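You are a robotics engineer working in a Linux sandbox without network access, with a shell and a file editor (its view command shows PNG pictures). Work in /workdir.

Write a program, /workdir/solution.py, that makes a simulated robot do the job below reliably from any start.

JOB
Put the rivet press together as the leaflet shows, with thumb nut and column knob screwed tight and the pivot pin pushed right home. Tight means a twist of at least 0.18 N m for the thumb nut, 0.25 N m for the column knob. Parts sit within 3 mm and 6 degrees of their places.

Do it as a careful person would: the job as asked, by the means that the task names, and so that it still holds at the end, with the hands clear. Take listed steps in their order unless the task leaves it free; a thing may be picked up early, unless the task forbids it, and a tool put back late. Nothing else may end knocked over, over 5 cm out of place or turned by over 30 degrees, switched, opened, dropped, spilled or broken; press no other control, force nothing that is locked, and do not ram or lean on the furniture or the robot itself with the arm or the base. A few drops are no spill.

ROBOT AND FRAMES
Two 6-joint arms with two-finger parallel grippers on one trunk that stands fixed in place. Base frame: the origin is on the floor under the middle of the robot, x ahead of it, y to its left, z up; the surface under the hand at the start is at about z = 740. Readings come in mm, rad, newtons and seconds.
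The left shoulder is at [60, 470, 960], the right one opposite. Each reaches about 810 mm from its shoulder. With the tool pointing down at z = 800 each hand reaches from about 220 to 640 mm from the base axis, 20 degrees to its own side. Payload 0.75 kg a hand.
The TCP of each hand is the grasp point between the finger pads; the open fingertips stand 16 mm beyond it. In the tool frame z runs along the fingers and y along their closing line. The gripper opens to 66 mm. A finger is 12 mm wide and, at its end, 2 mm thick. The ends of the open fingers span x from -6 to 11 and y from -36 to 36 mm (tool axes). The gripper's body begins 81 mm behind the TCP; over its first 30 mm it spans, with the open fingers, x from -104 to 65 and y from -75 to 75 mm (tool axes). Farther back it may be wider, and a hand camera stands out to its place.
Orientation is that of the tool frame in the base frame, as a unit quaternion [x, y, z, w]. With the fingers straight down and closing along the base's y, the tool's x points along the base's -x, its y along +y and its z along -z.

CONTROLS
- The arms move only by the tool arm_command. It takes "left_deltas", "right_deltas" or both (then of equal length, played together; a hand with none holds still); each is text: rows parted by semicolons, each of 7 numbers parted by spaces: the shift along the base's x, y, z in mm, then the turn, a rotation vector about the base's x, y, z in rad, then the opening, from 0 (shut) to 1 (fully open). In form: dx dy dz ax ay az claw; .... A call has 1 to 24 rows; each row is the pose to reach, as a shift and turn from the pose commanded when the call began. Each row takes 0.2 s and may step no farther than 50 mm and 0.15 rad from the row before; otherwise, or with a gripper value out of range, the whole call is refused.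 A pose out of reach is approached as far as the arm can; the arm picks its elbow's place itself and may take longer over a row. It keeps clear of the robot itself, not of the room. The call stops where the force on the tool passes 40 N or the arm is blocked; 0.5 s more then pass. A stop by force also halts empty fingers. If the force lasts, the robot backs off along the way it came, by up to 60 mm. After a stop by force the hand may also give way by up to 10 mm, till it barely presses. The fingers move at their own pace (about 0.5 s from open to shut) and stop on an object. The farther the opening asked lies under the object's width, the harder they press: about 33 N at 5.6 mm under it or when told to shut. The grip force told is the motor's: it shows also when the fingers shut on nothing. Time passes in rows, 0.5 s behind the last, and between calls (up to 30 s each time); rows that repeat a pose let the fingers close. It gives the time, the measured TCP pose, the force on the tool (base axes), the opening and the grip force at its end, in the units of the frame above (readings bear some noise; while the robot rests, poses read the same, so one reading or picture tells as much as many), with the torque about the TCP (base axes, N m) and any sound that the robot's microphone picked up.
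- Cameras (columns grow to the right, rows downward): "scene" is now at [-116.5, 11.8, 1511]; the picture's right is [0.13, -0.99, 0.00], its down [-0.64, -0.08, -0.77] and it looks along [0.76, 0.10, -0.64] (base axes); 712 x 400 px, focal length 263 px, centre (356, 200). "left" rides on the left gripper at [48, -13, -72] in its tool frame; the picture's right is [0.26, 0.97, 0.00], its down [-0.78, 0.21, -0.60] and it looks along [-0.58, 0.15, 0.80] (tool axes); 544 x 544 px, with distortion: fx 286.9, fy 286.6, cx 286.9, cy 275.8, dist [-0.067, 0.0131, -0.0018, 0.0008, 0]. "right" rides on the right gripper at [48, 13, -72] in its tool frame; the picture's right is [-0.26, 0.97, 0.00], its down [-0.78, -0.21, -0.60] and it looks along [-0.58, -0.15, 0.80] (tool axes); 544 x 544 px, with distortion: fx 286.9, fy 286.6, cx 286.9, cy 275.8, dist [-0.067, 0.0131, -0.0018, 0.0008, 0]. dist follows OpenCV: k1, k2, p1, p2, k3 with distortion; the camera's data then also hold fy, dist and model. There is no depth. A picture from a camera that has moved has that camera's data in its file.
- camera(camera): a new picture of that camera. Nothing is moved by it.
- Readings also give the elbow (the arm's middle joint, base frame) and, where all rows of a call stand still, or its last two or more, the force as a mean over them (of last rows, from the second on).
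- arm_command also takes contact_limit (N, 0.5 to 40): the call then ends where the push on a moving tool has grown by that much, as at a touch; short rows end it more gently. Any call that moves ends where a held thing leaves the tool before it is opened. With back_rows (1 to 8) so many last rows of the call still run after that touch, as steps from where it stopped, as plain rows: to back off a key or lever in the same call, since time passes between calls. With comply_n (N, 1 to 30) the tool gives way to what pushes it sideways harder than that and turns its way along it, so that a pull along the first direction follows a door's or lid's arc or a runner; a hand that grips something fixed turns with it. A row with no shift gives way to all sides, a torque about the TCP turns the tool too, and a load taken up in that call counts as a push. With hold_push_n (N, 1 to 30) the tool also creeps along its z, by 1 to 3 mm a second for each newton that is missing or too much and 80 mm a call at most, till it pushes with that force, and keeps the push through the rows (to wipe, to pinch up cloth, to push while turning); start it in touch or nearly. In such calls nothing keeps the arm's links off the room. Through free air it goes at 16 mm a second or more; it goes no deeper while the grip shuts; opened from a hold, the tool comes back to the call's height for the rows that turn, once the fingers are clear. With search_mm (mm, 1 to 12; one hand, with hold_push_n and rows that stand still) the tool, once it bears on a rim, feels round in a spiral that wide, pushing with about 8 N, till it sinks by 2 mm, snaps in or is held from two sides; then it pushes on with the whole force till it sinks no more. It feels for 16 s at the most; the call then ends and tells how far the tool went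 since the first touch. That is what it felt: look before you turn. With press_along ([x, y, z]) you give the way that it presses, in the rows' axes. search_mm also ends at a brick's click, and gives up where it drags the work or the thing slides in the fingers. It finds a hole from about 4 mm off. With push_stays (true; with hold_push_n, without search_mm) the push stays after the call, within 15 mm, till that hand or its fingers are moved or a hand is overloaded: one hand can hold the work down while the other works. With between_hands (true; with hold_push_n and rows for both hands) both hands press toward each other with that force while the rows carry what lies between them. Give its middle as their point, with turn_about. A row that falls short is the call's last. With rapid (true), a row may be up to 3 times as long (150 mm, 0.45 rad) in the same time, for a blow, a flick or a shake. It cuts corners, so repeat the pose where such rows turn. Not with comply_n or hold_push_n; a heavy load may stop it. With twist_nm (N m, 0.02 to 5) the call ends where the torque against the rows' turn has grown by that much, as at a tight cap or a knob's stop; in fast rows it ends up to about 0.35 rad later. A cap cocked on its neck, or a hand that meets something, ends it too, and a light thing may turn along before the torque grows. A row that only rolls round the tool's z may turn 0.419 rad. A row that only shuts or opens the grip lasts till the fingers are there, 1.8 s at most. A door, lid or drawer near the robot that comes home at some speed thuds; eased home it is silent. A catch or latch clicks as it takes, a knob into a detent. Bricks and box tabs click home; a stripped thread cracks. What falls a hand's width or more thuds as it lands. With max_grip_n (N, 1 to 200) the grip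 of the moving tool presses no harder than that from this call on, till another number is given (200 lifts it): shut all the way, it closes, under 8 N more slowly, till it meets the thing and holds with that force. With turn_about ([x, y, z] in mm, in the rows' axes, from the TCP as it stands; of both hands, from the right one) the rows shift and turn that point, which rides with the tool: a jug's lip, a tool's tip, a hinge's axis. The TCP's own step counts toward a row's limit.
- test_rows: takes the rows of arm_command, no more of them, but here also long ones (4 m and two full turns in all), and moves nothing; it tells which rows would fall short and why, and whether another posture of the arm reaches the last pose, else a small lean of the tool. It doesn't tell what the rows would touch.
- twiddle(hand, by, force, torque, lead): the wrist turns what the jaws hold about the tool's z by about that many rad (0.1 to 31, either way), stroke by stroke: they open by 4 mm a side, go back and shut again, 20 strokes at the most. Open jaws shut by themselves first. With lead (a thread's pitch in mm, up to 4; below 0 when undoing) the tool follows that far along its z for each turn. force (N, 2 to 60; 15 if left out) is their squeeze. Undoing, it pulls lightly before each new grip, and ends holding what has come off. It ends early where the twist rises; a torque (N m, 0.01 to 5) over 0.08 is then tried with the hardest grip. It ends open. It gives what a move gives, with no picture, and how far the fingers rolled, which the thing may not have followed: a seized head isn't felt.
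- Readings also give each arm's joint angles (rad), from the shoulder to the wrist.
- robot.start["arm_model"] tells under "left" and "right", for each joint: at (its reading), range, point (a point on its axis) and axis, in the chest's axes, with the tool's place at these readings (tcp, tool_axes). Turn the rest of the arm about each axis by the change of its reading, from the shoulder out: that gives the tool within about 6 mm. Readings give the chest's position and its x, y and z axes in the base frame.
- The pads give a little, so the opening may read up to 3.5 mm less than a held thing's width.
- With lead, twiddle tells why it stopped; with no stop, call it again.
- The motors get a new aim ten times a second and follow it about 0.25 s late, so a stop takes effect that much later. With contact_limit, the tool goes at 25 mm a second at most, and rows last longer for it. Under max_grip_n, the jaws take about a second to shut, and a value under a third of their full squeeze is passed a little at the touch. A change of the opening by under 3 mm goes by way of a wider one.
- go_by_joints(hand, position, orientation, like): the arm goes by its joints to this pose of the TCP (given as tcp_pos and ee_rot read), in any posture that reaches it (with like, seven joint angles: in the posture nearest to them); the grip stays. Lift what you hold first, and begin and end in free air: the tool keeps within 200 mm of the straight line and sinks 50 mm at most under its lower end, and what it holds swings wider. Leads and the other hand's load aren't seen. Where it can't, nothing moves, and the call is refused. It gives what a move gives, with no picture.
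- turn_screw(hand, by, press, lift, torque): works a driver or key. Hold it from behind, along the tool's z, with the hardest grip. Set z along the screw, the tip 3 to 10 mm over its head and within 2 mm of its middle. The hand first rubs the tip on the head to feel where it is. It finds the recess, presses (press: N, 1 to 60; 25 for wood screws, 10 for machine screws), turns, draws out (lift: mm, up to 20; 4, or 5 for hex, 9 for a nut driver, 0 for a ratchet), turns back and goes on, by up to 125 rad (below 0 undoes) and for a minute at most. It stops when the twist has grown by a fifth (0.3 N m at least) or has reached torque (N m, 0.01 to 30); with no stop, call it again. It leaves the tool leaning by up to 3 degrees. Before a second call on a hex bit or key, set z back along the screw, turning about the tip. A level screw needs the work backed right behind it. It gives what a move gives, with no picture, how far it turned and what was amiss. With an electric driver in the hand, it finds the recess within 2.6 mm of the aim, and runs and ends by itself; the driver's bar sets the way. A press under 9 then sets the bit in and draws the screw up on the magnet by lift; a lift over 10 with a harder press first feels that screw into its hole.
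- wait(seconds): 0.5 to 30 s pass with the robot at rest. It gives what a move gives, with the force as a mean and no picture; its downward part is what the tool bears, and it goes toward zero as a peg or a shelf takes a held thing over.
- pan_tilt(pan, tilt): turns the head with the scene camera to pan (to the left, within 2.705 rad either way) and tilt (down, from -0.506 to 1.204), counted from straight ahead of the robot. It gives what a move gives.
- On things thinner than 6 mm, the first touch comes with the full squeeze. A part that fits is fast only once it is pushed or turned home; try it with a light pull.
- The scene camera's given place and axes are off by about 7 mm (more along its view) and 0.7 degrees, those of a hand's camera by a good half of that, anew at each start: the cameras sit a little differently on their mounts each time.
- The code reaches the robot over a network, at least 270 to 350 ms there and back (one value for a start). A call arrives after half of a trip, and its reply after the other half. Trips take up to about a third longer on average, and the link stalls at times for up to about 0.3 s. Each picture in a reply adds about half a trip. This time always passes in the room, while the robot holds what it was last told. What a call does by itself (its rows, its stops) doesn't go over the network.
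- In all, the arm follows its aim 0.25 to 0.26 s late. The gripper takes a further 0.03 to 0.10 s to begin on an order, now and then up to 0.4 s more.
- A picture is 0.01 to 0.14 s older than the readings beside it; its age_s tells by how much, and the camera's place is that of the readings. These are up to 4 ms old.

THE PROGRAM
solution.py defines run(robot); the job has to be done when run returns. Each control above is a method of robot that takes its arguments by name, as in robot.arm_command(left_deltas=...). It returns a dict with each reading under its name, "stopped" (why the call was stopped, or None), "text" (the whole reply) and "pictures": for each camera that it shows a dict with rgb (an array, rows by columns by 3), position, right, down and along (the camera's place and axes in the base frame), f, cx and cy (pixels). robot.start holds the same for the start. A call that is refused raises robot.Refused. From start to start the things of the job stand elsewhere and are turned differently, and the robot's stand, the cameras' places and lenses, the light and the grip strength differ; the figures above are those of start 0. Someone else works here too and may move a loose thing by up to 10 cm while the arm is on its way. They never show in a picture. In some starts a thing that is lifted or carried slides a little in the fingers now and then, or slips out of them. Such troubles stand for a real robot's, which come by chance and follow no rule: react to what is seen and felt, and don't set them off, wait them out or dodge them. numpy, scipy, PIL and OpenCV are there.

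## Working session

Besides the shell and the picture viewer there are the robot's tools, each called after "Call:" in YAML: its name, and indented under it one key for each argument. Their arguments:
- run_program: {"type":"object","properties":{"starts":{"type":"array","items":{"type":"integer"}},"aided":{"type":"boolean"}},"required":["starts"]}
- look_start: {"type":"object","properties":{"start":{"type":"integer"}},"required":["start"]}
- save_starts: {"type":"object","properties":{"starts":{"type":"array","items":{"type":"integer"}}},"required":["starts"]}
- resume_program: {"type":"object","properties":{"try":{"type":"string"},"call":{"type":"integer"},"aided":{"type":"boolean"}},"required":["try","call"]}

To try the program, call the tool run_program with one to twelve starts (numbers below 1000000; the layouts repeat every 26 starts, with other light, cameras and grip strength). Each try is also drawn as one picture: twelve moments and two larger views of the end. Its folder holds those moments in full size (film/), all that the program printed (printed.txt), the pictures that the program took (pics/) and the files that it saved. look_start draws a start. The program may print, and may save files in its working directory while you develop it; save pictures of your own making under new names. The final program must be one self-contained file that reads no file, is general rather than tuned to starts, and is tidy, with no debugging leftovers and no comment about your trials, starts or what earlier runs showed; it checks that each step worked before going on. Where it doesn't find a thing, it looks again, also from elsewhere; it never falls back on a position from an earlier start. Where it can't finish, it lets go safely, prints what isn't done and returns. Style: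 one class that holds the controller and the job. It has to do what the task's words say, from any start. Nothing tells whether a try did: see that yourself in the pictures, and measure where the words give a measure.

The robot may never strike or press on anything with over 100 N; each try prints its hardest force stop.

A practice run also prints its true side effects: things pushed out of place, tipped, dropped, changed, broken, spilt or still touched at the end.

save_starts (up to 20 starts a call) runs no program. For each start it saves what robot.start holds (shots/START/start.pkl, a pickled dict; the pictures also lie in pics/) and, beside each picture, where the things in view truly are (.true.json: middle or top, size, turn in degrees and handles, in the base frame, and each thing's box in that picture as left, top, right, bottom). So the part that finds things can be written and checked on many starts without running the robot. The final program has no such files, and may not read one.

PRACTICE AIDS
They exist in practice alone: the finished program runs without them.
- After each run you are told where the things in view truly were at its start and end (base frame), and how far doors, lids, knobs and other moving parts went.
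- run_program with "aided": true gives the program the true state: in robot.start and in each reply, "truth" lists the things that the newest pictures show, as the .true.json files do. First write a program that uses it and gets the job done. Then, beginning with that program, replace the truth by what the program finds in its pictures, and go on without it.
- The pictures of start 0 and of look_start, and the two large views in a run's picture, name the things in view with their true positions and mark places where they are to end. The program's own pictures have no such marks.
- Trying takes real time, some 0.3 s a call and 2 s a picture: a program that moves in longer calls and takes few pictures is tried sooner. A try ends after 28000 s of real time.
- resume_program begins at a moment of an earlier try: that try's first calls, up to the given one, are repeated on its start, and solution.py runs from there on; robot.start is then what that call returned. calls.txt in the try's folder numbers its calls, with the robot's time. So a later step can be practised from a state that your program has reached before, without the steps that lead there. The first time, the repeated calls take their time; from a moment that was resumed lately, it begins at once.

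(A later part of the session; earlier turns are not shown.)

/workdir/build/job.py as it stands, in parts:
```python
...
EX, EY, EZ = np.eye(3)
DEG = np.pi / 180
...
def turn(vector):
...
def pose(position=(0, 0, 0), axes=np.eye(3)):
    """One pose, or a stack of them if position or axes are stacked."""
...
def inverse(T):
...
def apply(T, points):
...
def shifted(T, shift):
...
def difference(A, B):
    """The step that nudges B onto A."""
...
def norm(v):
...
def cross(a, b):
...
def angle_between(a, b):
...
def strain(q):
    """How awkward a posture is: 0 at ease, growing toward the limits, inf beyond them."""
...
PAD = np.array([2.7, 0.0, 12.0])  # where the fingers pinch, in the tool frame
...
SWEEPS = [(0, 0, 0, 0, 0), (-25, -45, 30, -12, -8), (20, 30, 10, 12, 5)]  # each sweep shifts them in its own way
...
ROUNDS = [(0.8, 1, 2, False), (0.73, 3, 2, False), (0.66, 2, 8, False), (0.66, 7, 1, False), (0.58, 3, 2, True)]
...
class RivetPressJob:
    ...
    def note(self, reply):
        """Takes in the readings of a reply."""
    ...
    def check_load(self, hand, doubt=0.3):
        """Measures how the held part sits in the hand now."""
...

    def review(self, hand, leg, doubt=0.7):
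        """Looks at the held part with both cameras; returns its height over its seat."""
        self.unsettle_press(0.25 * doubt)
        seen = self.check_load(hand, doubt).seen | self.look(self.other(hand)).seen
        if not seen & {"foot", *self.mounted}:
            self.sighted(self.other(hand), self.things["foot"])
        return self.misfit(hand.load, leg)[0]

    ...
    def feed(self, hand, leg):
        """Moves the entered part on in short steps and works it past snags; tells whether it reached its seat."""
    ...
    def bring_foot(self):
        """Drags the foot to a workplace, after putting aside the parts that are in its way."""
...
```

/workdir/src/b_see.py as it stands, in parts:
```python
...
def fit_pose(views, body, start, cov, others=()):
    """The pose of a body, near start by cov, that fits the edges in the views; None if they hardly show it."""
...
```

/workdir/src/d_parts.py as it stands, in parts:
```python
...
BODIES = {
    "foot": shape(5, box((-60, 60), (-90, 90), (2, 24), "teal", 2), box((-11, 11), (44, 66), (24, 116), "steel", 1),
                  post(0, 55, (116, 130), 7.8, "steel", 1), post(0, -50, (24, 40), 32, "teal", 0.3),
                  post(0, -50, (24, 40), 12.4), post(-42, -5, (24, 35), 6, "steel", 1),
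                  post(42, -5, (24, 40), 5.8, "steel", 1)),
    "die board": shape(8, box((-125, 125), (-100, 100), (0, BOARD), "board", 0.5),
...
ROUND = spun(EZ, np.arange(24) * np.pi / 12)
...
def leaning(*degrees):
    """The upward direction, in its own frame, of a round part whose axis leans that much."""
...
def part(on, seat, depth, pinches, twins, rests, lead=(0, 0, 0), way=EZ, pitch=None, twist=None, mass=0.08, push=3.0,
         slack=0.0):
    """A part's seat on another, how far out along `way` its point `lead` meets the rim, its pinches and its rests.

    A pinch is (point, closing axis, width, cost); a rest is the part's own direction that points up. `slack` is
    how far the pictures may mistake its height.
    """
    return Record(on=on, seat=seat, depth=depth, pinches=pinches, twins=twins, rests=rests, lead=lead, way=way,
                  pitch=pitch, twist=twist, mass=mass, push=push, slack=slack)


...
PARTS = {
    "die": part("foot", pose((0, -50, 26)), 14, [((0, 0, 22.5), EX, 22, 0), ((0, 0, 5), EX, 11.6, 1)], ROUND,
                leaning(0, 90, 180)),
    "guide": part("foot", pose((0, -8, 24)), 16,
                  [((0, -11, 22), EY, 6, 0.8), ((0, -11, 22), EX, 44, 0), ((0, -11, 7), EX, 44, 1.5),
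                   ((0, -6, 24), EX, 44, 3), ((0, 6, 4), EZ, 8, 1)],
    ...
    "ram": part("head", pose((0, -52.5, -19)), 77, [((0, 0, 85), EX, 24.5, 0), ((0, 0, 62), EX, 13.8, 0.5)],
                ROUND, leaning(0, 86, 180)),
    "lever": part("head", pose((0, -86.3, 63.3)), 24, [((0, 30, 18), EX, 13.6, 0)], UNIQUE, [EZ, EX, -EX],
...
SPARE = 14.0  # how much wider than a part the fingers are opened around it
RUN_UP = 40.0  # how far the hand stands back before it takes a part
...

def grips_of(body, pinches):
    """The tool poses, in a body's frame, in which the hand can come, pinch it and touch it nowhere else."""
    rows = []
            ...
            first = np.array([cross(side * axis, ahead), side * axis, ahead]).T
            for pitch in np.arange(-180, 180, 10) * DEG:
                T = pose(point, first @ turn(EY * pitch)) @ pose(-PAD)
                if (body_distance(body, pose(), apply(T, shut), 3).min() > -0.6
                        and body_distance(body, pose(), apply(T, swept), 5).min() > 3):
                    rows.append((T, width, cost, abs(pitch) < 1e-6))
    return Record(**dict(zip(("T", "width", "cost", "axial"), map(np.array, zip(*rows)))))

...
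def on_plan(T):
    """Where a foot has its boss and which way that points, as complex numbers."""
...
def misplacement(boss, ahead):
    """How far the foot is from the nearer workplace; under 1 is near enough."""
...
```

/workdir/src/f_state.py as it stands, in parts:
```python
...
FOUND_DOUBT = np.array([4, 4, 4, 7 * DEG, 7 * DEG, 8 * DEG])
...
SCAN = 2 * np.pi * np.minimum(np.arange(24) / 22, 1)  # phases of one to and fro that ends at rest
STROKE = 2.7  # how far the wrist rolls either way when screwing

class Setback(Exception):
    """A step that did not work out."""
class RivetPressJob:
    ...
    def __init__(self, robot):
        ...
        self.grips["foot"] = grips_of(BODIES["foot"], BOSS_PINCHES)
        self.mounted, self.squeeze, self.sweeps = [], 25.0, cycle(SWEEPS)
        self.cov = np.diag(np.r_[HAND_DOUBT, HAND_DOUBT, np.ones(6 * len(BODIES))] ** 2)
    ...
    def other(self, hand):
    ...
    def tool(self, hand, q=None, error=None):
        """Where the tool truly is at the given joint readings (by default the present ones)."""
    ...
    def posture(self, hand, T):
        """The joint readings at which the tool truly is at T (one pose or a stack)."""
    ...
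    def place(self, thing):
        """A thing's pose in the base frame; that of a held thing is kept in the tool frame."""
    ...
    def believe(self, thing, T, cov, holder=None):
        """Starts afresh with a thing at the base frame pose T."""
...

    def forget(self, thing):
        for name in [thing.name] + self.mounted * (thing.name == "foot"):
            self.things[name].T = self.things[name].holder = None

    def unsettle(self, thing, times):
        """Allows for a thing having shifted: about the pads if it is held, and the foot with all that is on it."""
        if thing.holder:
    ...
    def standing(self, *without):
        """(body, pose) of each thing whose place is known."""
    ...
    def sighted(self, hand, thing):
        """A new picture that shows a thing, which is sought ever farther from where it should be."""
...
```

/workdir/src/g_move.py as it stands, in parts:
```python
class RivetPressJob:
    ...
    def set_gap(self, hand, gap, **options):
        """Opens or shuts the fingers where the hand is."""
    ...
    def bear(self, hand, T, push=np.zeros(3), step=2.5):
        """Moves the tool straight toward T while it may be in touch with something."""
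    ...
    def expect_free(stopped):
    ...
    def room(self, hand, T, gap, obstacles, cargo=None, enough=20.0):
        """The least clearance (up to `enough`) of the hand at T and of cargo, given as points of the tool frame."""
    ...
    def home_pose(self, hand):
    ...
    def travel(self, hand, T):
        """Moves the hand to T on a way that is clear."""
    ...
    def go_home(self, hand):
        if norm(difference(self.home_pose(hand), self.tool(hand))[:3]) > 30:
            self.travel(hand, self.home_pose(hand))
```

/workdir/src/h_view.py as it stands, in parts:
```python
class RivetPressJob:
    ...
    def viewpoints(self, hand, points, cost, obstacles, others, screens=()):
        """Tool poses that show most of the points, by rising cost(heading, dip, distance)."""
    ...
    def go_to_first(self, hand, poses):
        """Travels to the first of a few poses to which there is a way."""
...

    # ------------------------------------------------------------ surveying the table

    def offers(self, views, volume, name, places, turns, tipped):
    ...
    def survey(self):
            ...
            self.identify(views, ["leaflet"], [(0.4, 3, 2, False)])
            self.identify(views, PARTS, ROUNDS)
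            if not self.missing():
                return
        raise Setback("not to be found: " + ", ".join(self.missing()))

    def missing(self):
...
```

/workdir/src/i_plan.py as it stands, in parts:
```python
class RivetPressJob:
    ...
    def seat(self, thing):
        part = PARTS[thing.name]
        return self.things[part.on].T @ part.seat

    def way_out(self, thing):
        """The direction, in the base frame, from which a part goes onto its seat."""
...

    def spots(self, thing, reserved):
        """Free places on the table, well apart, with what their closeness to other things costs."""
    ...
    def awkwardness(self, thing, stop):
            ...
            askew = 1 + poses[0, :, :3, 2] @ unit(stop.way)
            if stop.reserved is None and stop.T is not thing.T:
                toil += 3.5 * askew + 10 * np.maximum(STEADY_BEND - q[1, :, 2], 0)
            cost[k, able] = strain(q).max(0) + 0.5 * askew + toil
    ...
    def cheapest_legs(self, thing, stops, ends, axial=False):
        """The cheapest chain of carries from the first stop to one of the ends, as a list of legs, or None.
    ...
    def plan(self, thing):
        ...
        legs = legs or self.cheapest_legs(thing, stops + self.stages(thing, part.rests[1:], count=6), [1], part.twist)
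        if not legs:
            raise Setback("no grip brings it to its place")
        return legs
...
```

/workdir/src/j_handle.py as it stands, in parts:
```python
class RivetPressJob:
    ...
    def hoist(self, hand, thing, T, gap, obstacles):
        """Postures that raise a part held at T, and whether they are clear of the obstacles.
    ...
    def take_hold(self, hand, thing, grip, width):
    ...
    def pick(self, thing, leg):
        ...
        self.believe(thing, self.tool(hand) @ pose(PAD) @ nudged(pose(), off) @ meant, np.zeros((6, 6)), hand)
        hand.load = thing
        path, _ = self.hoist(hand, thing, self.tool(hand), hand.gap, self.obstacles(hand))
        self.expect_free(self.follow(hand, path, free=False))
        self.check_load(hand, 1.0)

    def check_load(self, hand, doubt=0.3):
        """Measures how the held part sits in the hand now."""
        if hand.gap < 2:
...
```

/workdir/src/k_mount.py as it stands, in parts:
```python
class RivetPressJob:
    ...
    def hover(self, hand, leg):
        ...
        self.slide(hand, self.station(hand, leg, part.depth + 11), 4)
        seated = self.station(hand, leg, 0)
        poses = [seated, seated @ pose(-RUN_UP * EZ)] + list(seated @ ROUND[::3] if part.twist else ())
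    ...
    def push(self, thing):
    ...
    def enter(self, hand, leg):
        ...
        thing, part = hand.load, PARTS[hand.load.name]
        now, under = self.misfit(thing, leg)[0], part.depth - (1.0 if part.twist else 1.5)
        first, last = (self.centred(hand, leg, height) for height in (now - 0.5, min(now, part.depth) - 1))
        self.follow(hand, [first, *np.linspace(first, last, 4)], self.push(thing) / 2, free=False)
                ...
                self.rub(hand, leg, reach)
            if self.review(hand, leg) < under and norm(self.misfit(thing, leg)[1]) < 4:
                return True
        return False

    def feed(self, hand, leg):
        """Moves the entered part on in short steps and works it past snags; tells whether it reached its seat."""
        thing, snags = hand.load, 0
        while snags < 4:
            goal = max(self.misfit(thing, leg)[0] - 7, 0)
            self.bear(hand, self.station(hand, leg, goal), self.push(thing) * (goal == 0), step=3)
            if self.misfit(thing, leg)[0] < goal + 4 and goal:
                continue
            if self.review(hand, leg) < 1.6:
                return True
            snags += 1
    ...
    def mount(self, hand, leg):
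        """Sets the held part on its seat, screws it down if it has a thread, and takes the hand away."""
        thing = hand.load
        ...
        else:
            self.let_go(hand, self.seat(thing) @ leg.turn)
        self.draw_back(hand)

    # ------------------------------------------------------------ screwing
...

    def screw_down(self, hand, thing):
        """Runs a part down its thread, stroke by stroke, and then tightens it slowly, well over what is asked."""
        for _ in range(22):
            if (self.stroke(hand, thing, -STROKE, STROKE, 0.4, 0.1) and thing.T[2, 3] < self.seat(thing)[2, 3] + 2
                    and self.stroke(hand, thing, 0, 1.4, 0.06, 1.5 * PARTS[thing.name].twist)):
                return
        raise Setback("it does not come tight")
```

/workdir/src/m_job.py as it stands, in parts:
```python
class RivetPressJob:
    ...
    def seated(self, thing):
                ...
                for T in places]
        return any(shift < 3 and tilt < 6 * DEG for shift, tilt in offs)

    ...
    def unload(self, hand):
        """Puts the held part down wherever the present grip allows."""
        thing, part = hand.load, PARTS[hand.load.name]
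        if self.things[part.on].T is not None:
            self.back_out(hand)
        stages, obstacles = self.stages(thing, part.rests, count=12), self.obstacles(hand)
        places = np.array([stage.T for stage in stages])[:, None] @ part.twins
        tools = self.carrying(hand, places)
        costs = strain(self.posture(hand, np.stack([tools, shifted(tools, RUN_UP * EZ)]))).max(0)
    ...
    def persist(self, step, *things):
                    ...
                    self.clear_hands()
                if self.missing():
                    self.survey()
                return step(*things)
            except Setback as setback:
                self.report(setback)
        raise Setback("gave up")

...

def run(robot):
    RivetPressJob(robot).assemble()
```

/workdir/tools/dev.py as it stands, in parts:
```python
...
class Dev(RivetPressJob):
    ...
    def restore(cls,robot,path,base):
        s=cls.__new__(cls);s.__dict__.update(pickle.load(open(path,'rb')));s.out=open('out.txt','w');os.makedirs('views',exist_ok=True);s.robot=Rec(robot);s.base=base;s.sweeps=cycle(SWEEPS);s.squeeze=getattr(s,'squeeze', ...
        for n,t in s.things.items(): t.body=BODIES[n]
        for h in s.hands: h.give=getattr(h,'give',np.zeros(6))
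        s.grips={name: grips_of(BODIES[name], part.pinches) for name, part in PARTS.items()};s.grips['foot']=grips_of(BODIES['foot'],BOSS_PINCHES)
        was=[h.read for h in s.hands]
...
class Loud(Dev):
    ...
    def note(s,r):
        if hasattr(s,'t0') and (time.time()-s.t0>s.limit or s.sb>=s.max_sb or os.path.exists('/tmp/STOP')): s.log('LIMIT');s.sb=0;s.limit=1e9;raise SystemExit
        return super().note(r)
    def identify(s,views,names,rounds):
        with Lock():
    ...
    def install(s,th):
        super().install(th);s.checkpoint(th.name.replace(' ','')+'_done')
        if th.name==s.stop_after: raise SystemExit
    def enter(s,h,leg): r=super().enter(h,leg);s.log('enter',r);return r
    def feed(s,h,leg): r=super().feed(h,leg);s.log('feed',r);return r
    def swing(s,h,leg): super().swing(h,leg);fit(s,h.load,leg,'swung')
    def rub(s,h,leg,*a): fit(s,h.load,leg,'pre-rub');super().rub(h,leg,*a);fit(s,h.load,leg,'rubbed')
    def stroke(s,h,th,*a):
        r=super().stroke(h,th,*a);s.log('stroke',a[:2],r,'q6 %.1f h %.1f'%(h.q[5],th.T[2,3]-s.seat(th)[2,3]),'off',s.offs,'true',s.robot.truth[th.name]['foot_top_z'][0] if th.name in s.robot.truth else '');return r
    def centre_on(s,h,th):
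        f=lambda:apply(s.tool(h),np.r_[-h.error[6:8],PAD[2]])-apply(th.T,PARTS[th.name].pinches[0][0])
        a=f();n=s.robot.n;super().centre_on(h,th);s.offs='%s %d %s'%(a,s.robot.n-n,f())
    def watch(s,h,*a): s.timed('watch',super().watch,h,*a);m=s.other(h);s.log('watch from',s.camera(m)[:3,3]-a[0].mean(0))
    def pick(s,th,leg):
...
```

```bash
cd /workdir
python3 - <<'E'
import sys;sys.path[:0]=['tools']
from ed import *
sub('src/d_parts.py',
"""         slack=0.0):""","""         slack=0.0, drop=0.0):""",
"""    how far the pictures may mistake its height.
""","""    how far the pictures may mistake its height, `drop` how far it may be left to slide home by itself.
""",
"push=push, slack=slack)","push=push, slack=slack, drop=drop)",
"ROUND, leaning(0, 86, 180)),","ROUND, leaning(0, 86, 180), mass=0.13, drop=26.0),",
'''def grips_of(body, pinches):
    """The tool poses, in a body's frame, in which the hand can come, pinch it and touch it nowhere else."""''',
'''def grips_of(body, pinches, threaded=False):
    """The tool poses, in a body's frame, in which the hand can come, pinch it and touch it nowhere else.

    A threaded part that is taken from above is held on the wrist's axis.
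    """''',
"""            for pitch in np.arange(-180, 180, 10) * DEG:
                T = pose(point, first @ turn(EY * pitch)) @ pose(-PAD)
""","""            for pitch in np.arange(-18, 18) * 10 * DEG:
                T = pose(point, first @ turn(EY * pitch)) @ pose(-PAD * (EZ if threaded and not pitch else 1))
""","rows.append((T, width, cost, abs(pitch) < 1e-6))","rows.append((T, width, cost, not pitch))")
sub('src/f_state.py',"grips_of(BODIES[name], part.pinches) for","grips_of(BODIES[name], part.pinches, part.twist) for",
'''    def forget(self, thing):
        for name in [thing.name] + self.mounted * (thing.name == "foot"):
            self.things[name].T = self.things[name].holder = None
''','''    def forget(self, thing):
        for name in [thing.name] + self.mounted * (thing.name == "foot"):
            self.things[name].T = self.things[name].holder = None
        if thing.name in self.mounted:
            self.mounted.remove(thing.name)
''')
sub('src/g_move.py','''        if norm(difference(self.home_pose(hand), self.tool(hand))[:3]) > 30:
            self.travel(hand, self.home_pose(hand))''','''        home = self.home_pose(hand)
        if norm(difference(home, self.tool(hand))[:3]) > 30:
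            if not self.route(hand, self.posture(hand, home)):
                self.draw_back(hand)
            self.travel(hand, home)''')
sub('src/i_plan.py',
"""            if stop.reserved is None and stop.T is not thing.T:
""","""            overhang = np.linalg.norm((apply(poses[0], PAD) - apply(stop.T, thing.body.middle))[:, :2], axis=1)
            toil += (overhang - 28).clip(0) / 3
            if stop.reserved is None and stop.T is not thing.T:
""")
span('src/i_plan.py','''        part = PARTS[thing.name]
        stops = [Record(T=thing.T, way=RUN_UP * EZ, reserved=None),''','''        if not legs:
            raise Setback("no grip''','''        part, way = PARTS[thing.name], self.way_out(thing)
        stops = [Record(T=thing.T, way=RUN_UP * EZ, reserved=None)]
        stops += [Record(T=shifted(self.seat(thing), drop * way), way=(part.depth + 25 - drop) * way, drop=drop,
                         cost=drop / 13, reserved=None) for drop in {0.0, part.drop}]
        ends = list(range(1, len(stops)))
        legs = self.cheapest_legs(thing, stops, ends, part.twist)
        if not legs or legs[0].cost > 7.5:
            stops += self.stages(thing, part.rests[:1])
            legs = self.cheapest_legs(thing, stops, ends, part.twist)
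        legs = legs or self.cheapest_legs(thing, stops + self.stages(thing, part.rests[1:], count=6), ends, part.twist)
''')
sub('src/i_plan.py','''    def spots(self, thing, reserved):''','''    def standoff(self, thing, leeway):
        """How far out from its seat a part is, if it is within the leeway of its way in; else inf."""
        if self.things[PARTS[thing.name].on].T is None:
            return np.inf
        way, middle = self.way_out(thing), thing.body.middle
        off = apply(self.place(thing), middle) - apply(self.seat(thing), middle)
        return float(off @ way) if norm(cross(off, way)) < leeway else np.inf

    def engaged(self, thing):
        """Whether a part is on or in its rim."""
        part = PARTS[thing.name]
        return -30 < self.standoff(thing, 4 if part.twist else 12) < part.depth + 2

    def spots(self, thing, reserved):''')
sub('src/j_handle.py',
'''        hand.load = thing
        path, _ = self.hoist(hand, thing, self.tool(hand), hand.gap, self.obstacles(hand))
        self.expect_free(self.follow(hand, path, free=False))
''','''        hand.load = thing
        if self.engaged(thing):
            self.back_out(hand)
        else:
            path, _ = self.hoist(hand, thing, self.tool(hand), hand.gap, self.obstacles(hand))
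            self.expect_free(self.follow(hand, path, free=False))
''')
sub('src/k_mount.py',
"seated = self.station(hand, leg, 0)","seated = self.station(hand, leg, leg.stop.drop)",
"""        now, under = self.misfit(thing, leg)[0], part.depth - (1.0 if part.twist else 1.5)
""","""        now, under = self.misfit(thing, leg)[0], part.depth - (1.0 if part.twist else 1.5) + part.slack
""",
"""            if self.review(hand, leg) < under and norm(self.misfit(thing, leg)[1]) < 4:
                return True
        return False
""","""            if self.review(hand, leg) < under and norm(self.misfit(thing, leg)[1]) < 4 - part.slack / 2:
                return True
        now, miss, _ = self.misfit(thing, leg)
        return bool(part.twist) and now < part.depth + 1.5 and norm(miss) < 2.5
""",
"""        thing, snags = hand.load, 0
        while snags < 4:
            goal = max(self.misfit(thing, leg)[0] - 7, 0)
            self.bear(hand, self.station(hand, leg, goal), self.push(thing) * (goal == 0), step=3)
            if self.misfit(thing, leg)[0] < goal + 4 and goal:
                continue
            if self.review(hand, leg) < 1.6:
""","""        thing, end, snags = hand.load, leg.stop.drop, 0
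        while snags < 4:
            goal = max(self.misfit(thing, leg)[0] - 7, end)
            self.bear(hand, self.station(hand, leg, goal), self.push(thing) * (goal == 0), step=3)
            if self.misfit(thing, leg)[0] < goal + 4 and goal > end:
                continue
            if self.review(hand, leg) < (end + 5 if end else 1.6 + PARTS[thing.name].slack):
""",
"""        thing, part = hand.load, PARTS[hand.load.name]
        way = self.way_out(thing)
        off = apply(self.place(thing), thing.body.middle) - apply(self.seat(thing), thing.body.middle)
        if off @ way < part.depth + 9 and norm(cross(off, way)) < 20:
            self.bear(hand, shifted(self.tool(hand), (part.depth + 11 - off @ way) * way), step=4)
""","""        rest = PARTS[hand.load.name].depth + 11 - self.standoff(hand.load, 20)
        if rest > 2:
            self.bear(hand, shifted(self.tool(hand), rest * self.way_out(hand.load)), step=4)
""",
'''        """Sets the held part on its seat, screws it down if it has a thread, and takes the hand away."""''',
'''        """Sets the held part on its seat, screws it down if it has a thread, and lets it go."""''',
"""            self.let_go(hand, self.seat(thing) @ leg.turn)
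        self.draw_back(hand)
""","""            self.let_go(hand, self.seat(thing) @ leg.turn)
""")
span('src/k_mount.py','''    def screw_down(self, hand, thing):''',None,'''    def screw_down(self, hand, thing):
        """Runs a part down its thread, stroke by stroke, and then tightens it slowly, well over what is asked.

        Where the fingers slip before that, less of a margin has to do.
        """
        margins = [1.5, 1.5, 1.3, 1.15, 1.15]
        for _ in range(24):
            if self.stroke(hand, thing, -STROKE, STROKE, 0.4, 0.1) and self.standoff(thing, 20) < 3.5 and margins:
                if self.stroke(hand, thing, 0, 1.2, 0.06, margins.pop(0) * PARTS[thing.name].twist):
                    return
        raise Setback("the " + thing.name + " does not come tight")

    def screw_on(self, hand, thing):
        """Comes back to a part that is on its thread and screws it down."""
        width, grips = PARTS[thing.name].pinches[0][2], self.grips[thing.name]
        poses = thing.T @ ROUND @ grips.T[grips.axial][0]
        grip = inverse(thing.T) @ poses[np.abs(self.posture(hand, poses)[:, 5]).argmin()]
        self.go_home(self.other(hand))
        self.take_hold(hand, thing, grip, width)
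        self.set_gap(hand, width + 10)
        self.screw_down(hand, thing)
''')
sub('src/h_view.py',
'''    # ------------------------------------------------------------ surveying the table
''','''    def nearer_hand(self, thing):
        return self.hands[int(self.seat(thing)[1, 3] < 0)]

    def seek_at_seat(self, thing):
        """Looks for a lost part on its way into its seat, where it may have slipped from the fingers."""
        hand, body = self.nearer_hand(thing), thing.body
        places = shifted(self.seat(thing), np.outer(np.arange(0, PARTS[thing.name].depth + 3, 5), self.way_out(thing)))
        points = apply(places[len(places) // 2], body.point[::len(body.point) // 40 + 1])
        self.go_to_first(hand, self.viewpoints(hand, points, lambda heading, dip, distance: dip + distance / 150,
                                               self.obstacles(hand), self.standing()))
        view, doubt = self.look(hand), np.diag((FOUND_DOUBT / 2) ** 2)
        fits = [fit_pose([view], body, T, doubt, self.standing()) for T in places]
        fits = [fit for fit in fits if fit and fit.share > 0.25 and fit.match > 0.5]
        if fits:
            self.believe(thing, max(fits, key=lambda fit: fit.match + fit.share).T, doubt)
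        self.go_home(hand)

    # ------------------------------------------------------------ surveying the table
''',
'''            self.identify(views, PARTS, ROUNDS)
''','''            self.identify(views, PARTS, ROUNDS)
            for name in set(self.missing()[:1]) & set(self.begun):
                self.seek_at_seat(self.things[name])
''')
sub('src/f_state.py',"self.mounted, self.squeeze, self.sweeps = [], 25.0, cycle(SWEEPS)","self.begun, self.mounted, self.squeeze, self.sweeps = [], [], 25.0, cycle(SWEEPS)")
span('src/m_job.py','''        return any(shift < 3''','''def run(robot)''','''        return any(shift < 3 + PARTS[thing.name].slack / 2 and tilt < 6 * DEG for shift, tilt in offs)

    def install(self, thing):
        """Takes a part one carry nearer its seat; if that brings it there, checks how it sits."""
        part, hand = PARTS[thing.name], self.nearer_hand(thing)
        if part.twist and self.engaged(thing):
            self.screw_on(hand, thing)
        elif self.seated(thing):
            return self.mounted.append(thing.name)
        else:
            leg = self.plan(thing)[0]
            hand = leg.hand
            self.pick(thing, leg)
            if leg.stop.reserved is not None:
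                return self.put_down(hand, leg.stop.T @ leg.turn)
            if part.twist and angle_between(thing.T[:3, 2], -EZ) > 5 * DEG:
                return self.unload(hand)
            self.begun.append(thing.name)
            self.mount(hand, leg)
        self.draw_back(hand)
        self.unsettle_press(0.7)
        self.look(self.other(hand))
        self.sighted(hand, thing)
        if not self.seated(thing):
            raise Setback("the " + thing.name + " does not sit right")
        self.mounted.append(thing.name)

    def unload(self, hand):
        """Puts the held part down wherever the present grip allows; a part on its thread is left there."""
        thing, part = hand.load, PARTS[hand.load.name]
        if part.twist and self.engaged(thing):
            return self.let_go(hand, self.place(thing))
        self.back_out(hand)
        obstacles = self.obstacles(hand)
        for rests in (part.rests, [-thing.T[2, :3]]):
            stages = self.stages(thing, rests, count=12)
            places = np.array([stage.T for stage in stages]).reshape(-1, 1, 4, 4) @ part.twins
            tools = self.carrying(hand, places)
            costs = strain(self.posture(hand, np.stack([tools, shifted(tools, RUN_UP * EZ)]))).max(0)
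            costs += np.array([stage.cost for stage in stages])[:, None]
            for i in zip(*np.unravel_index(np.argsort(costs, axis=None)[:np.isfinite(costs).sum()], costs.shape)):
                if self.room(hand, tools[i], hand.gap + SPARE, obstacles, enough=3) > 1:
                    return self.put_down(hand, places[i])
        raise Setback("there is no place to put the " + thing.name + " down")

    def clear_hand(self, hand):
        if hand.load and hand.gap < 2:
            self.forget(hand.load)
            hand.load = None
        if hand.load:
            self.unload(hand)
        elif hand.opening == 0:
            self.set_gap(hand, hand.gap + SPARE)
        if self.room(hand, self.tool(hand), hand.gap, self.obstacles(hand)) < 12:
            with suppress(Setback):
                self.draw_back(hand)
        self.go_home(hand)

    def clear_hands(self):
        """Frees both hands, whatever they were doing, and takes them home."""
        first, second = sorted(self.hands, key=lambda hand: hand.load is not None)
        with suppress(Setback):
            self.clear_hand(first)
        self.clear_hand(second)
        self.clear_hand(first)

    def undone(self):
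        return [name for name in PARTS if name not in self.mounted]

    def advance(self):
        """Does the next thing that the job needs."""
        first, *later = (self.things[name] for name in self.undone())
        early = [thing for thing in later if thing.name in self.begun and self.engaged(thing)]
        if self.missing():
            self.survey()
        elif not self.mounted and misplacement(*on_plan(self.things["foot"].T)) > 1 + 2 * len(self.begun):
            self.bring_foot()
        elif not (early and self.set_aside(early[-1], [])):
            self.install(first)

    def report(self, setback):
        print("Setback:", setback)

    def assemble(self):
        """Works until all is mounted; after a setback it clears the hands and goes on from how things are."""
        for hand in self.hands:
            self.take_over(hand)
        upset, best, effort = False, 0, 0
        while self.undone() and effort < PATIENCE:
            try:
                if upset:
                    self.clear_hands()
                self.advance()
                upset = False
            except Setback as setback:
                self.report(setback)
                upset = True
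            effort = 0 if len(self.mounted) > best else effort + 1
            best = max(best, len(self.mounted))
        with suppress(Setback):
            self.clear_hands()
        print("Not mounted: " + ", ".join(self.undone()) if self.undone() else "The press is assembled.")


''')
sub('src/f_state.py','''STROKE = 2.7 ''','''PATIENCE = 20  # how many steps in a row may bring no further part onto the press
STROKE = 2.7 ''')
sub('src/m_job.py','''        first, *later = (self.things[name] for name in self.undone())
        early = [thing for thing in later if thing.name in self.begun and self.engaged(thing)]
        if self.missing():
            self.survey()
        elif not self.mounted and misplacement(*on_plan(self.things["foot"].T)) > 1 + 2 * len(self.begun):
''','''        if self.missing():
            return self.survey()
        first, *later = (self.things[name] for name in self.undone())
        early = [thing for thing in later if thing.name in self.begun and self.engaged(thing)]
        if not self.begun and misplacement(*on_plan(self.things["foot"].T)) > 1.5:
''')
E
grep -n "grips_of" tools/dev.py | cut -c1-150; cat src/b_see.py | sed -n 95,201p
```

```text
97:        s.grips={name: grips_of(BODIES[name], part.pinches) for name, part in PARTS.items()};s.grips['foot']=grips_of(BODIES['foot'],BOSS_PINCHES)
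208:    s.grips={name: grips_of(BODIES[name], part.pinches) for name, part in PARTS.items()};s.grips['foot']=grips_of(BODIES['foot'],BOSS_PINCHES);s.s
def hidden_by(body, T, eye, points, slack=1.5):
    """Which points the body at T hides from the eye."""
    rays = points - eye
    length = np.linalg.norm(rays, axis=1)
    to_body = apply(T, body.middle) - eye
    along = rays @ to_body / length
    near = (to_body @ to_body - along ** 2 < body.radius ** 2) & (along - body.radius < length)
    hidden = np.zeros(len(points), bool)
    if near.any():
        depth = first_hit(body, apply(inverse(T), eye), rays[near] @ T[:3, :3])[0]
        hidden[near] = depth < 1 - slack / length[near]
    return hidden


def in_the_open(eye, points, others, screens):
    """Which points no (body, pose) of others and no (solid, pose) of screens hides from the eye."""
    free = np.ones(len(points), bool)
    for body, T in others:
        if free.any():
            free[free] = ~hidden_by(body, T, eye, points[free])
    for screen, T in screens:
        if free.any():
            back = inverse(T)
            free[free] = ~behind_solid(screen, apply(back, eye), apply(back, points[free]), 1.5)
    return free


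def visible_edges(view, body, T, others=()):
    """The body's edge points (in its own frame) that the view shows, given other (body, pose) pairs."""
    eye = view.T[:3, 3]
    points, tangents, out, owner, rim = outline(body, apply(inverse(T), eye))
    world = apply(T, points)
    keep = in_sight(view, *project(view, world))
    keep[keep] = in_the_open(eye, world[keep], others, view.screens)
    return Record(points=points[keep], tangents=tangents[keep], out=out[keep], owner=owner[keep], rim=rim[keep],
                  weight=np.where(rim[keep], 1.0, 0.6), share=keep.mean() if len(keep) else 0.0)


def edge_scores(view, edges, poses, blur):
    """How well edge points match the picture if their body stands at each of several like poses."""
    pick = np.linspace(0, len(edges.points) - 1, min(len(edges.points), 120)).astype(int)
    T = poses[0]
    bins = direction_bins(trace(view, apply(T, edges.points[pick]), edges.tangents[pick] @ T[:3, :3].T)[2])
    pixels = np.rint(project(view, apply(poses, edges.points[pick]))[0]).astype(int)
    height, width = view.clear.shape
    values = edge_maps(view, blur)[bins, pixels[..., 1].clip(0, height - 1), pixels[..., 0].clip(0, width - 1)]
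    return values @ edges.weight[pick] / 255


def pixel_doubt(view, edges, T, cov):
    """How many pixels the edges may lie off, if the body's pose has this covariance."""
    points = apply(T, edges.points)
    slope = trace(view, points, edges.tangents @ T[:3, :3].T)[3]
    J = np.c_[slope, cross(points - T[:3, 3], slope)]
    return float(np.sqrt(((J @ cov) * J).sum(1).mean()))


def hunt(sights, T, cov, doubt):
    """The nudge of T, drawn from cov, that lays the edges of (view, edges) pairs best on the pictures."""
    random = np.random.default_rng(0)
    root = np.linalg.cholesky(cov + 1e-12 * np.eye(6))
    best, scale = np.zeros((1, 6)), 1.3
    while doubt * scale > 1:
        draws = np.vstack([best, best[random.integers(len(best), size=1500)] + scale * random.normal(size=(1500, 6))])
        blur = min((1, 2, 4, 8), key=lambda b: abs(b - doubt * scale / 4))
        poses = nudged(T, draws @ root.T)
        score = sum(edge_scores(view, edges, poses, blur) for view, edges in sights)
        score /= sum(min(len(edges.points), 120) for _, edges in sights)
        best = draws[np.argsort(0.002 * (draws ** 2).sum(1) - score)[:25]]
        scale *= 0.4
    return root @ best[0]


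def fit_pose(views, body, start, cov, others=()):
    """The pose of a body, near start by cov, that fits the edges in the views; None if they hardly show it."""
    def sights_at(T):
        sights = [(view, visible_edges(view, body, T, others)) for view in views]
        return [(view, edges) for view, edges in sights if len(edges.points) > 10]

    T, sights = start, sights_at(start)
    if not sights:
        return None
    doubt = max(pixel_doubt(view, edges, T, cov) for view, edges in sights)
    if doubt > 1.2:
        T = nudged(T, hunt(sights, T, cov, doubt))
    prior = np.linalg.inv(cov)
    for spread in (3, 2, 2, 1.4, 1.4, 1, 1)[0 if doubt > 8 else 1:]:
        A, b = prior.copy(), prior @ difference(start, T)
        found = expected = 0.0
        sights = sights_at(T)
        for view, edges in sights:
            points = apply(T, edges.points)
            pixels, depth, normal, slope = trace(view, points, edges.tangents @ T[:3, :3].T)
            offset, trust = edge_offsets(view, pixels, normal, spread)
            J = np.c_[slope, cross(points - T[:3, 3], slope)]
            blur = (0.6 * spread) ** 2 + (0.25 * view.f[0] / depth) ** 2
            weight = trust * edges.weight / blur * min(0.7, 50 / len(points))
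            A += J.T @ (J * weight[:, None])
            b += J.T @ (weight * offset)
            found += trust @ edges.weight
            expected += edges.weight.sum()
        if not sights:
            return None
        T = nudged(T, np.linalg.solve(A, b))
    step = difference(T, start)
    return Record(T=T, step=step, cov=np.linalg.inv(A), match=found / expected, amount=expected, doubt=doubt,
                  surprise=float(np.sqrt(step @ prior @ step)), share=max(edges.share for _, edges in sights))
```

```bash
cd /workdir && python3 - <<'E'
import sys;sys.path[:0]=['tools']
from ed import *
sub('src/h_view.py',
'''        hand, body = self.nearer_hand(thing), thing.body
        places = shifted(self.seat(thing), np.outer(np.arange(0, PARTS[thing.name].depth + 3, 5), self.way_out(thing)))
''','''        hand, body, part = self.nearer_hand(thing), thing.body, PARTS[thing.name]
        places = shifted(self.seat(thing), np.outer(np.arange(-part.drop, part.depth + 3, 5), self.way_out(thing)))
''')
sub('src/k_mount.py',
'''    def review(self, hand, leg, doubt=0.7):''','''    def check_press(self, views):
        """Makes sure that no mounted part which the pictures should show plainly is gone from its seat."""
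        for name in self.mounted:
            fits = [view.fits[name] for view in views if view.fits.get(name)]
            if any(fit.share > 0.5 for fit in fits) and all(fit.match < 0.3 for fit in fits) and not PARTS[name].slack:
                self.forget(self.things[name])
                raise Setback("the " + name + " has left its seat")
        if not any(view.seen & {"foot", *self.mounted} for view in views):
            self.sighted(views[-1].hand, self.things["foot"])

    def review(self, hand, leg, doubt=0.7):''',
'''        seen = self.check_load(hand, doubt).seen | self.look(self.other(hand)).seen
        if not seen & {"foot", *self.mounted}:
            self.sighted(self.other(hand), self.things["foot"])
''','''        self.check_press([self.check_load(hand, doubt), self.look(self.other(hand))])
''')
sub('src/m_job.py',
'''        self.look(self.other(hand))
        self.sighted(hand, thing)
''','''        self.check_press([self.look(self.other(hand)), self.sighted(hand, thing)])
''',
'''            self.bring_foot()
''','''            self.bring_foot()
        elif PARTS[first.name].drop and self.engaged(first) and self.standoff(first, 12) < -10:
            self.forget(self.things[self.mounted[-1]])
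''','''        """Does the next thing that the job needs."""''','''        """Does the next thing that the job needs; a ram that has sunk too deep shows that its spring is gone."""''')
s=open('tools/dev.py').read()
s=s.replace("part.pinches) for name","part.pinches, part.twist) for name").replace("s.sweeps=cycle(SWEEPS);","s.sweeps=cycle(SWEEPS);s.begun=getattr(s,'begun',list(s.mounted));")
open('tools/dev.py','w').write(s)
sub('tools/dev.py',
"""        super().install(th);s.checkpoint(th.name.replace(' ','')+'_done')
        if th.name==s.stop_after: raise SystemExit
""","""        super().install(th)
        if th.name in s.mounted:
            s.checkpoint(th.name.replace(' ','')+'_done')
            if th.name==s.stop_after: raise SystemExit
    def unload(s,h): s.log('UNLOAD',h.load.name,'%.1f'%(angle_between(h.load.T[:3,2],-EZ)/DEG));super().unload(h)
    def seek_at_seat(s,th): super().seek_at_seat(th);s.log('SEEK',th.name,th.T is not None and '%.1f'%s.standoff(th,20),s.tr(th.name))
    def roll(s,h,*a,**k):
        r=super().roll(h,*a,**k)
        if k: s.log('  roll',k,'twist %.2f gap %.1f q6 %.2f'%(s.tw,h.gap,h.q[5]))
        return r
""",
"""        return super().note(r)
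""","""        if 'Stopped' in r.get('text','') or r.get('stopped') or not getattr(s,'skip',0): s.tw=min((-float(Rotation.from_quat(r[h+'_ee_rot']).as_matrix()[:,2]@r[h+'_torque']) for h in('left','right')),key=lambda v:-abs(v))
        s.skip=bool(r.get('stopped'))
        return super().note(r)
""",
"    def feed(s,h,leg): r=super().feed(h,leg);s.log('feed',r);return r\n",
"""    def feed(s,h,leg):
        r=super().feed(h,leg);s.log('feed',r);th=h.load
        if r and th.name=='pin' and s.pin_test:
            w=s.way_out(th);s.checkpoint('pin_in')
            for tag,d,f in(('pull',3,3),('back',-4,-7),('push',-1,-10),('push',-1,-13),('pull',3,3),('back',-4,-7)):
                s.bear(h,shifted(s.tool(h),d*w) if d>0 else s.station(h,leg,0),f*w);s.log('PINTEST',tag,f,head(s.readings),s.tr('pin'),s.tr('head'));s.review(h,leg)
        return r
    pin_test=False
""")
E
python3 tools/build.py && cat > solution.py <<'E'
import sys;sys.path[:0]=['/workdir/tools']
from dev import *
def run(robot):
    j=Loud(robot);j.limit=5400;j.max_sb=7;j.pin_test=True;j.go()
E
python3 -m pyflakes build/job.py 2>/dev/null | head; awk 'length>120{print FILENAME": "FNR}' build/job.py; python3 /tmp/p2.py R 0 2 3 2>&1 | tail
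```

```text
2240 lines
build/job.py: 539
build/job.py: 800
build/job.py: 801
build/job.py: 802
build/job.py: 803
 0 52 drag 156/0 die l3/10 gui lll15/0 thu l5/0 spa l4/40 hea r3/20 kno l4/0 spr r5/40 ram r3/20 lev r4/10 pin r5/40
 2 46 drag 155/0 die l3/10 gui l3/10 thu l6/0 spa l3/30 hea r3/20 kno lrr10/0 spr r4/30 ram r3/30 lev r5/0 pin r6/40
 3 48 drag 165/2 die l3/0 gui l3/10 thu l7/0 spa l4/30 hea r3/20 kno lrr12/0 spr r3/0 ram r3/30 lev r5/0 pin r6/40
```

```bash
cd /workdir && cat > tools/lint.py <<'E'
import ast,sys,builtins,symtable,re
f=sys.argv[1] if len(sys.argv)>1 else '/workdir/build/job.py';src=open(f).read();top=symtable.symtable(src,f,'exec')
defined={s.get_name() for s in top.get_symbols() if s.is_assigned() or s.is_imported() or s.is_namespace()}|set(dir(builtins))
used=set()
def walk(t):
    for s in t.get_symbols():
        if s.is_referenced() and (s.is_global() or t is top):
            used.add(s.get_name())
            if s.get_name() not in defined: print('undefined',s.get_name(),'in',t.get_name())
        if t.get_type()=='function' and s.is_local() and not s.is_referenced() and s.get_name() not in('_','self','.0') and not any(s.get_name() in [x.get_name() for x in c.get_symbols()] for c in t.get_children()): print('unused local',s.get_name(),'in',t.get_name())
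    for c in t.get_children(): walk(c)
walk(top);print('unused',defined-used-set(dir(builtins))-{'run'})
meth=set(re.findall(r'    def (\w+)\(',src));att=set(re.findall(r'self\.(\w+)',src))
ass={n.attr for n in ast.walk(ast.parse(src)) if isinstance(n,ast.Attribute) and isinstance(n.ctx,ast.Store)}
print('unknown attrs',att-meth-ass,'unused methods',meth-att)
for i,l in enumerate(src.split('\n')):
    if len(l)>120: print('long',i+1,l[:60])
E
python3 tools/lint.py
```

```text
unused local seen in outline
unused local T in sights_at
unused local weights in skin_of
unused local gap in finger_frames
unused local tool in hand_solids
unused local gap in camera_mount
unused local along in camera_mount
unused local wide in grips_of
unused local tint in paint_volume
unused local layer in paint_volume
unused local volume in likely_poses
unused local probe in likely_poses
unused local without in standing
unused local random in route
unused local view in seek_at_seat
unused local heading in lambda
unused local breadth in identify
unused local volume in identify
unused local cost in stages
unused local way in plan
unused local hand in next_pull
unused local swept in bring_foot
unused {'ys', 'zs', 'solid'}
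unknown attrs set() unused methods {'worth', 'sights_at', '__init__', 'weak', 'assemble', 'cost'}
long 539     tool = wrist + TOOL_LENGTH * (np.cos(slope) * np.cos(q[.
long 800     "wood": [(-0.15, 0, -0.04, 1.6), (0.37, 0.07, 0.1, 0.6)]
long 801     "teal": [(-0.45, -0.6, 0.23, 0.8), (0.35, 0.16, 0.05, 0.
long 802     "orange": [(-0.2, 0.32, -0.33, 1.4), (0.3, 0.08, 0.18, 0
long 803     "black": [(-0.65, -0.18, 0.26, 1.3), (0.4, 0.06, 0.06, 0
```

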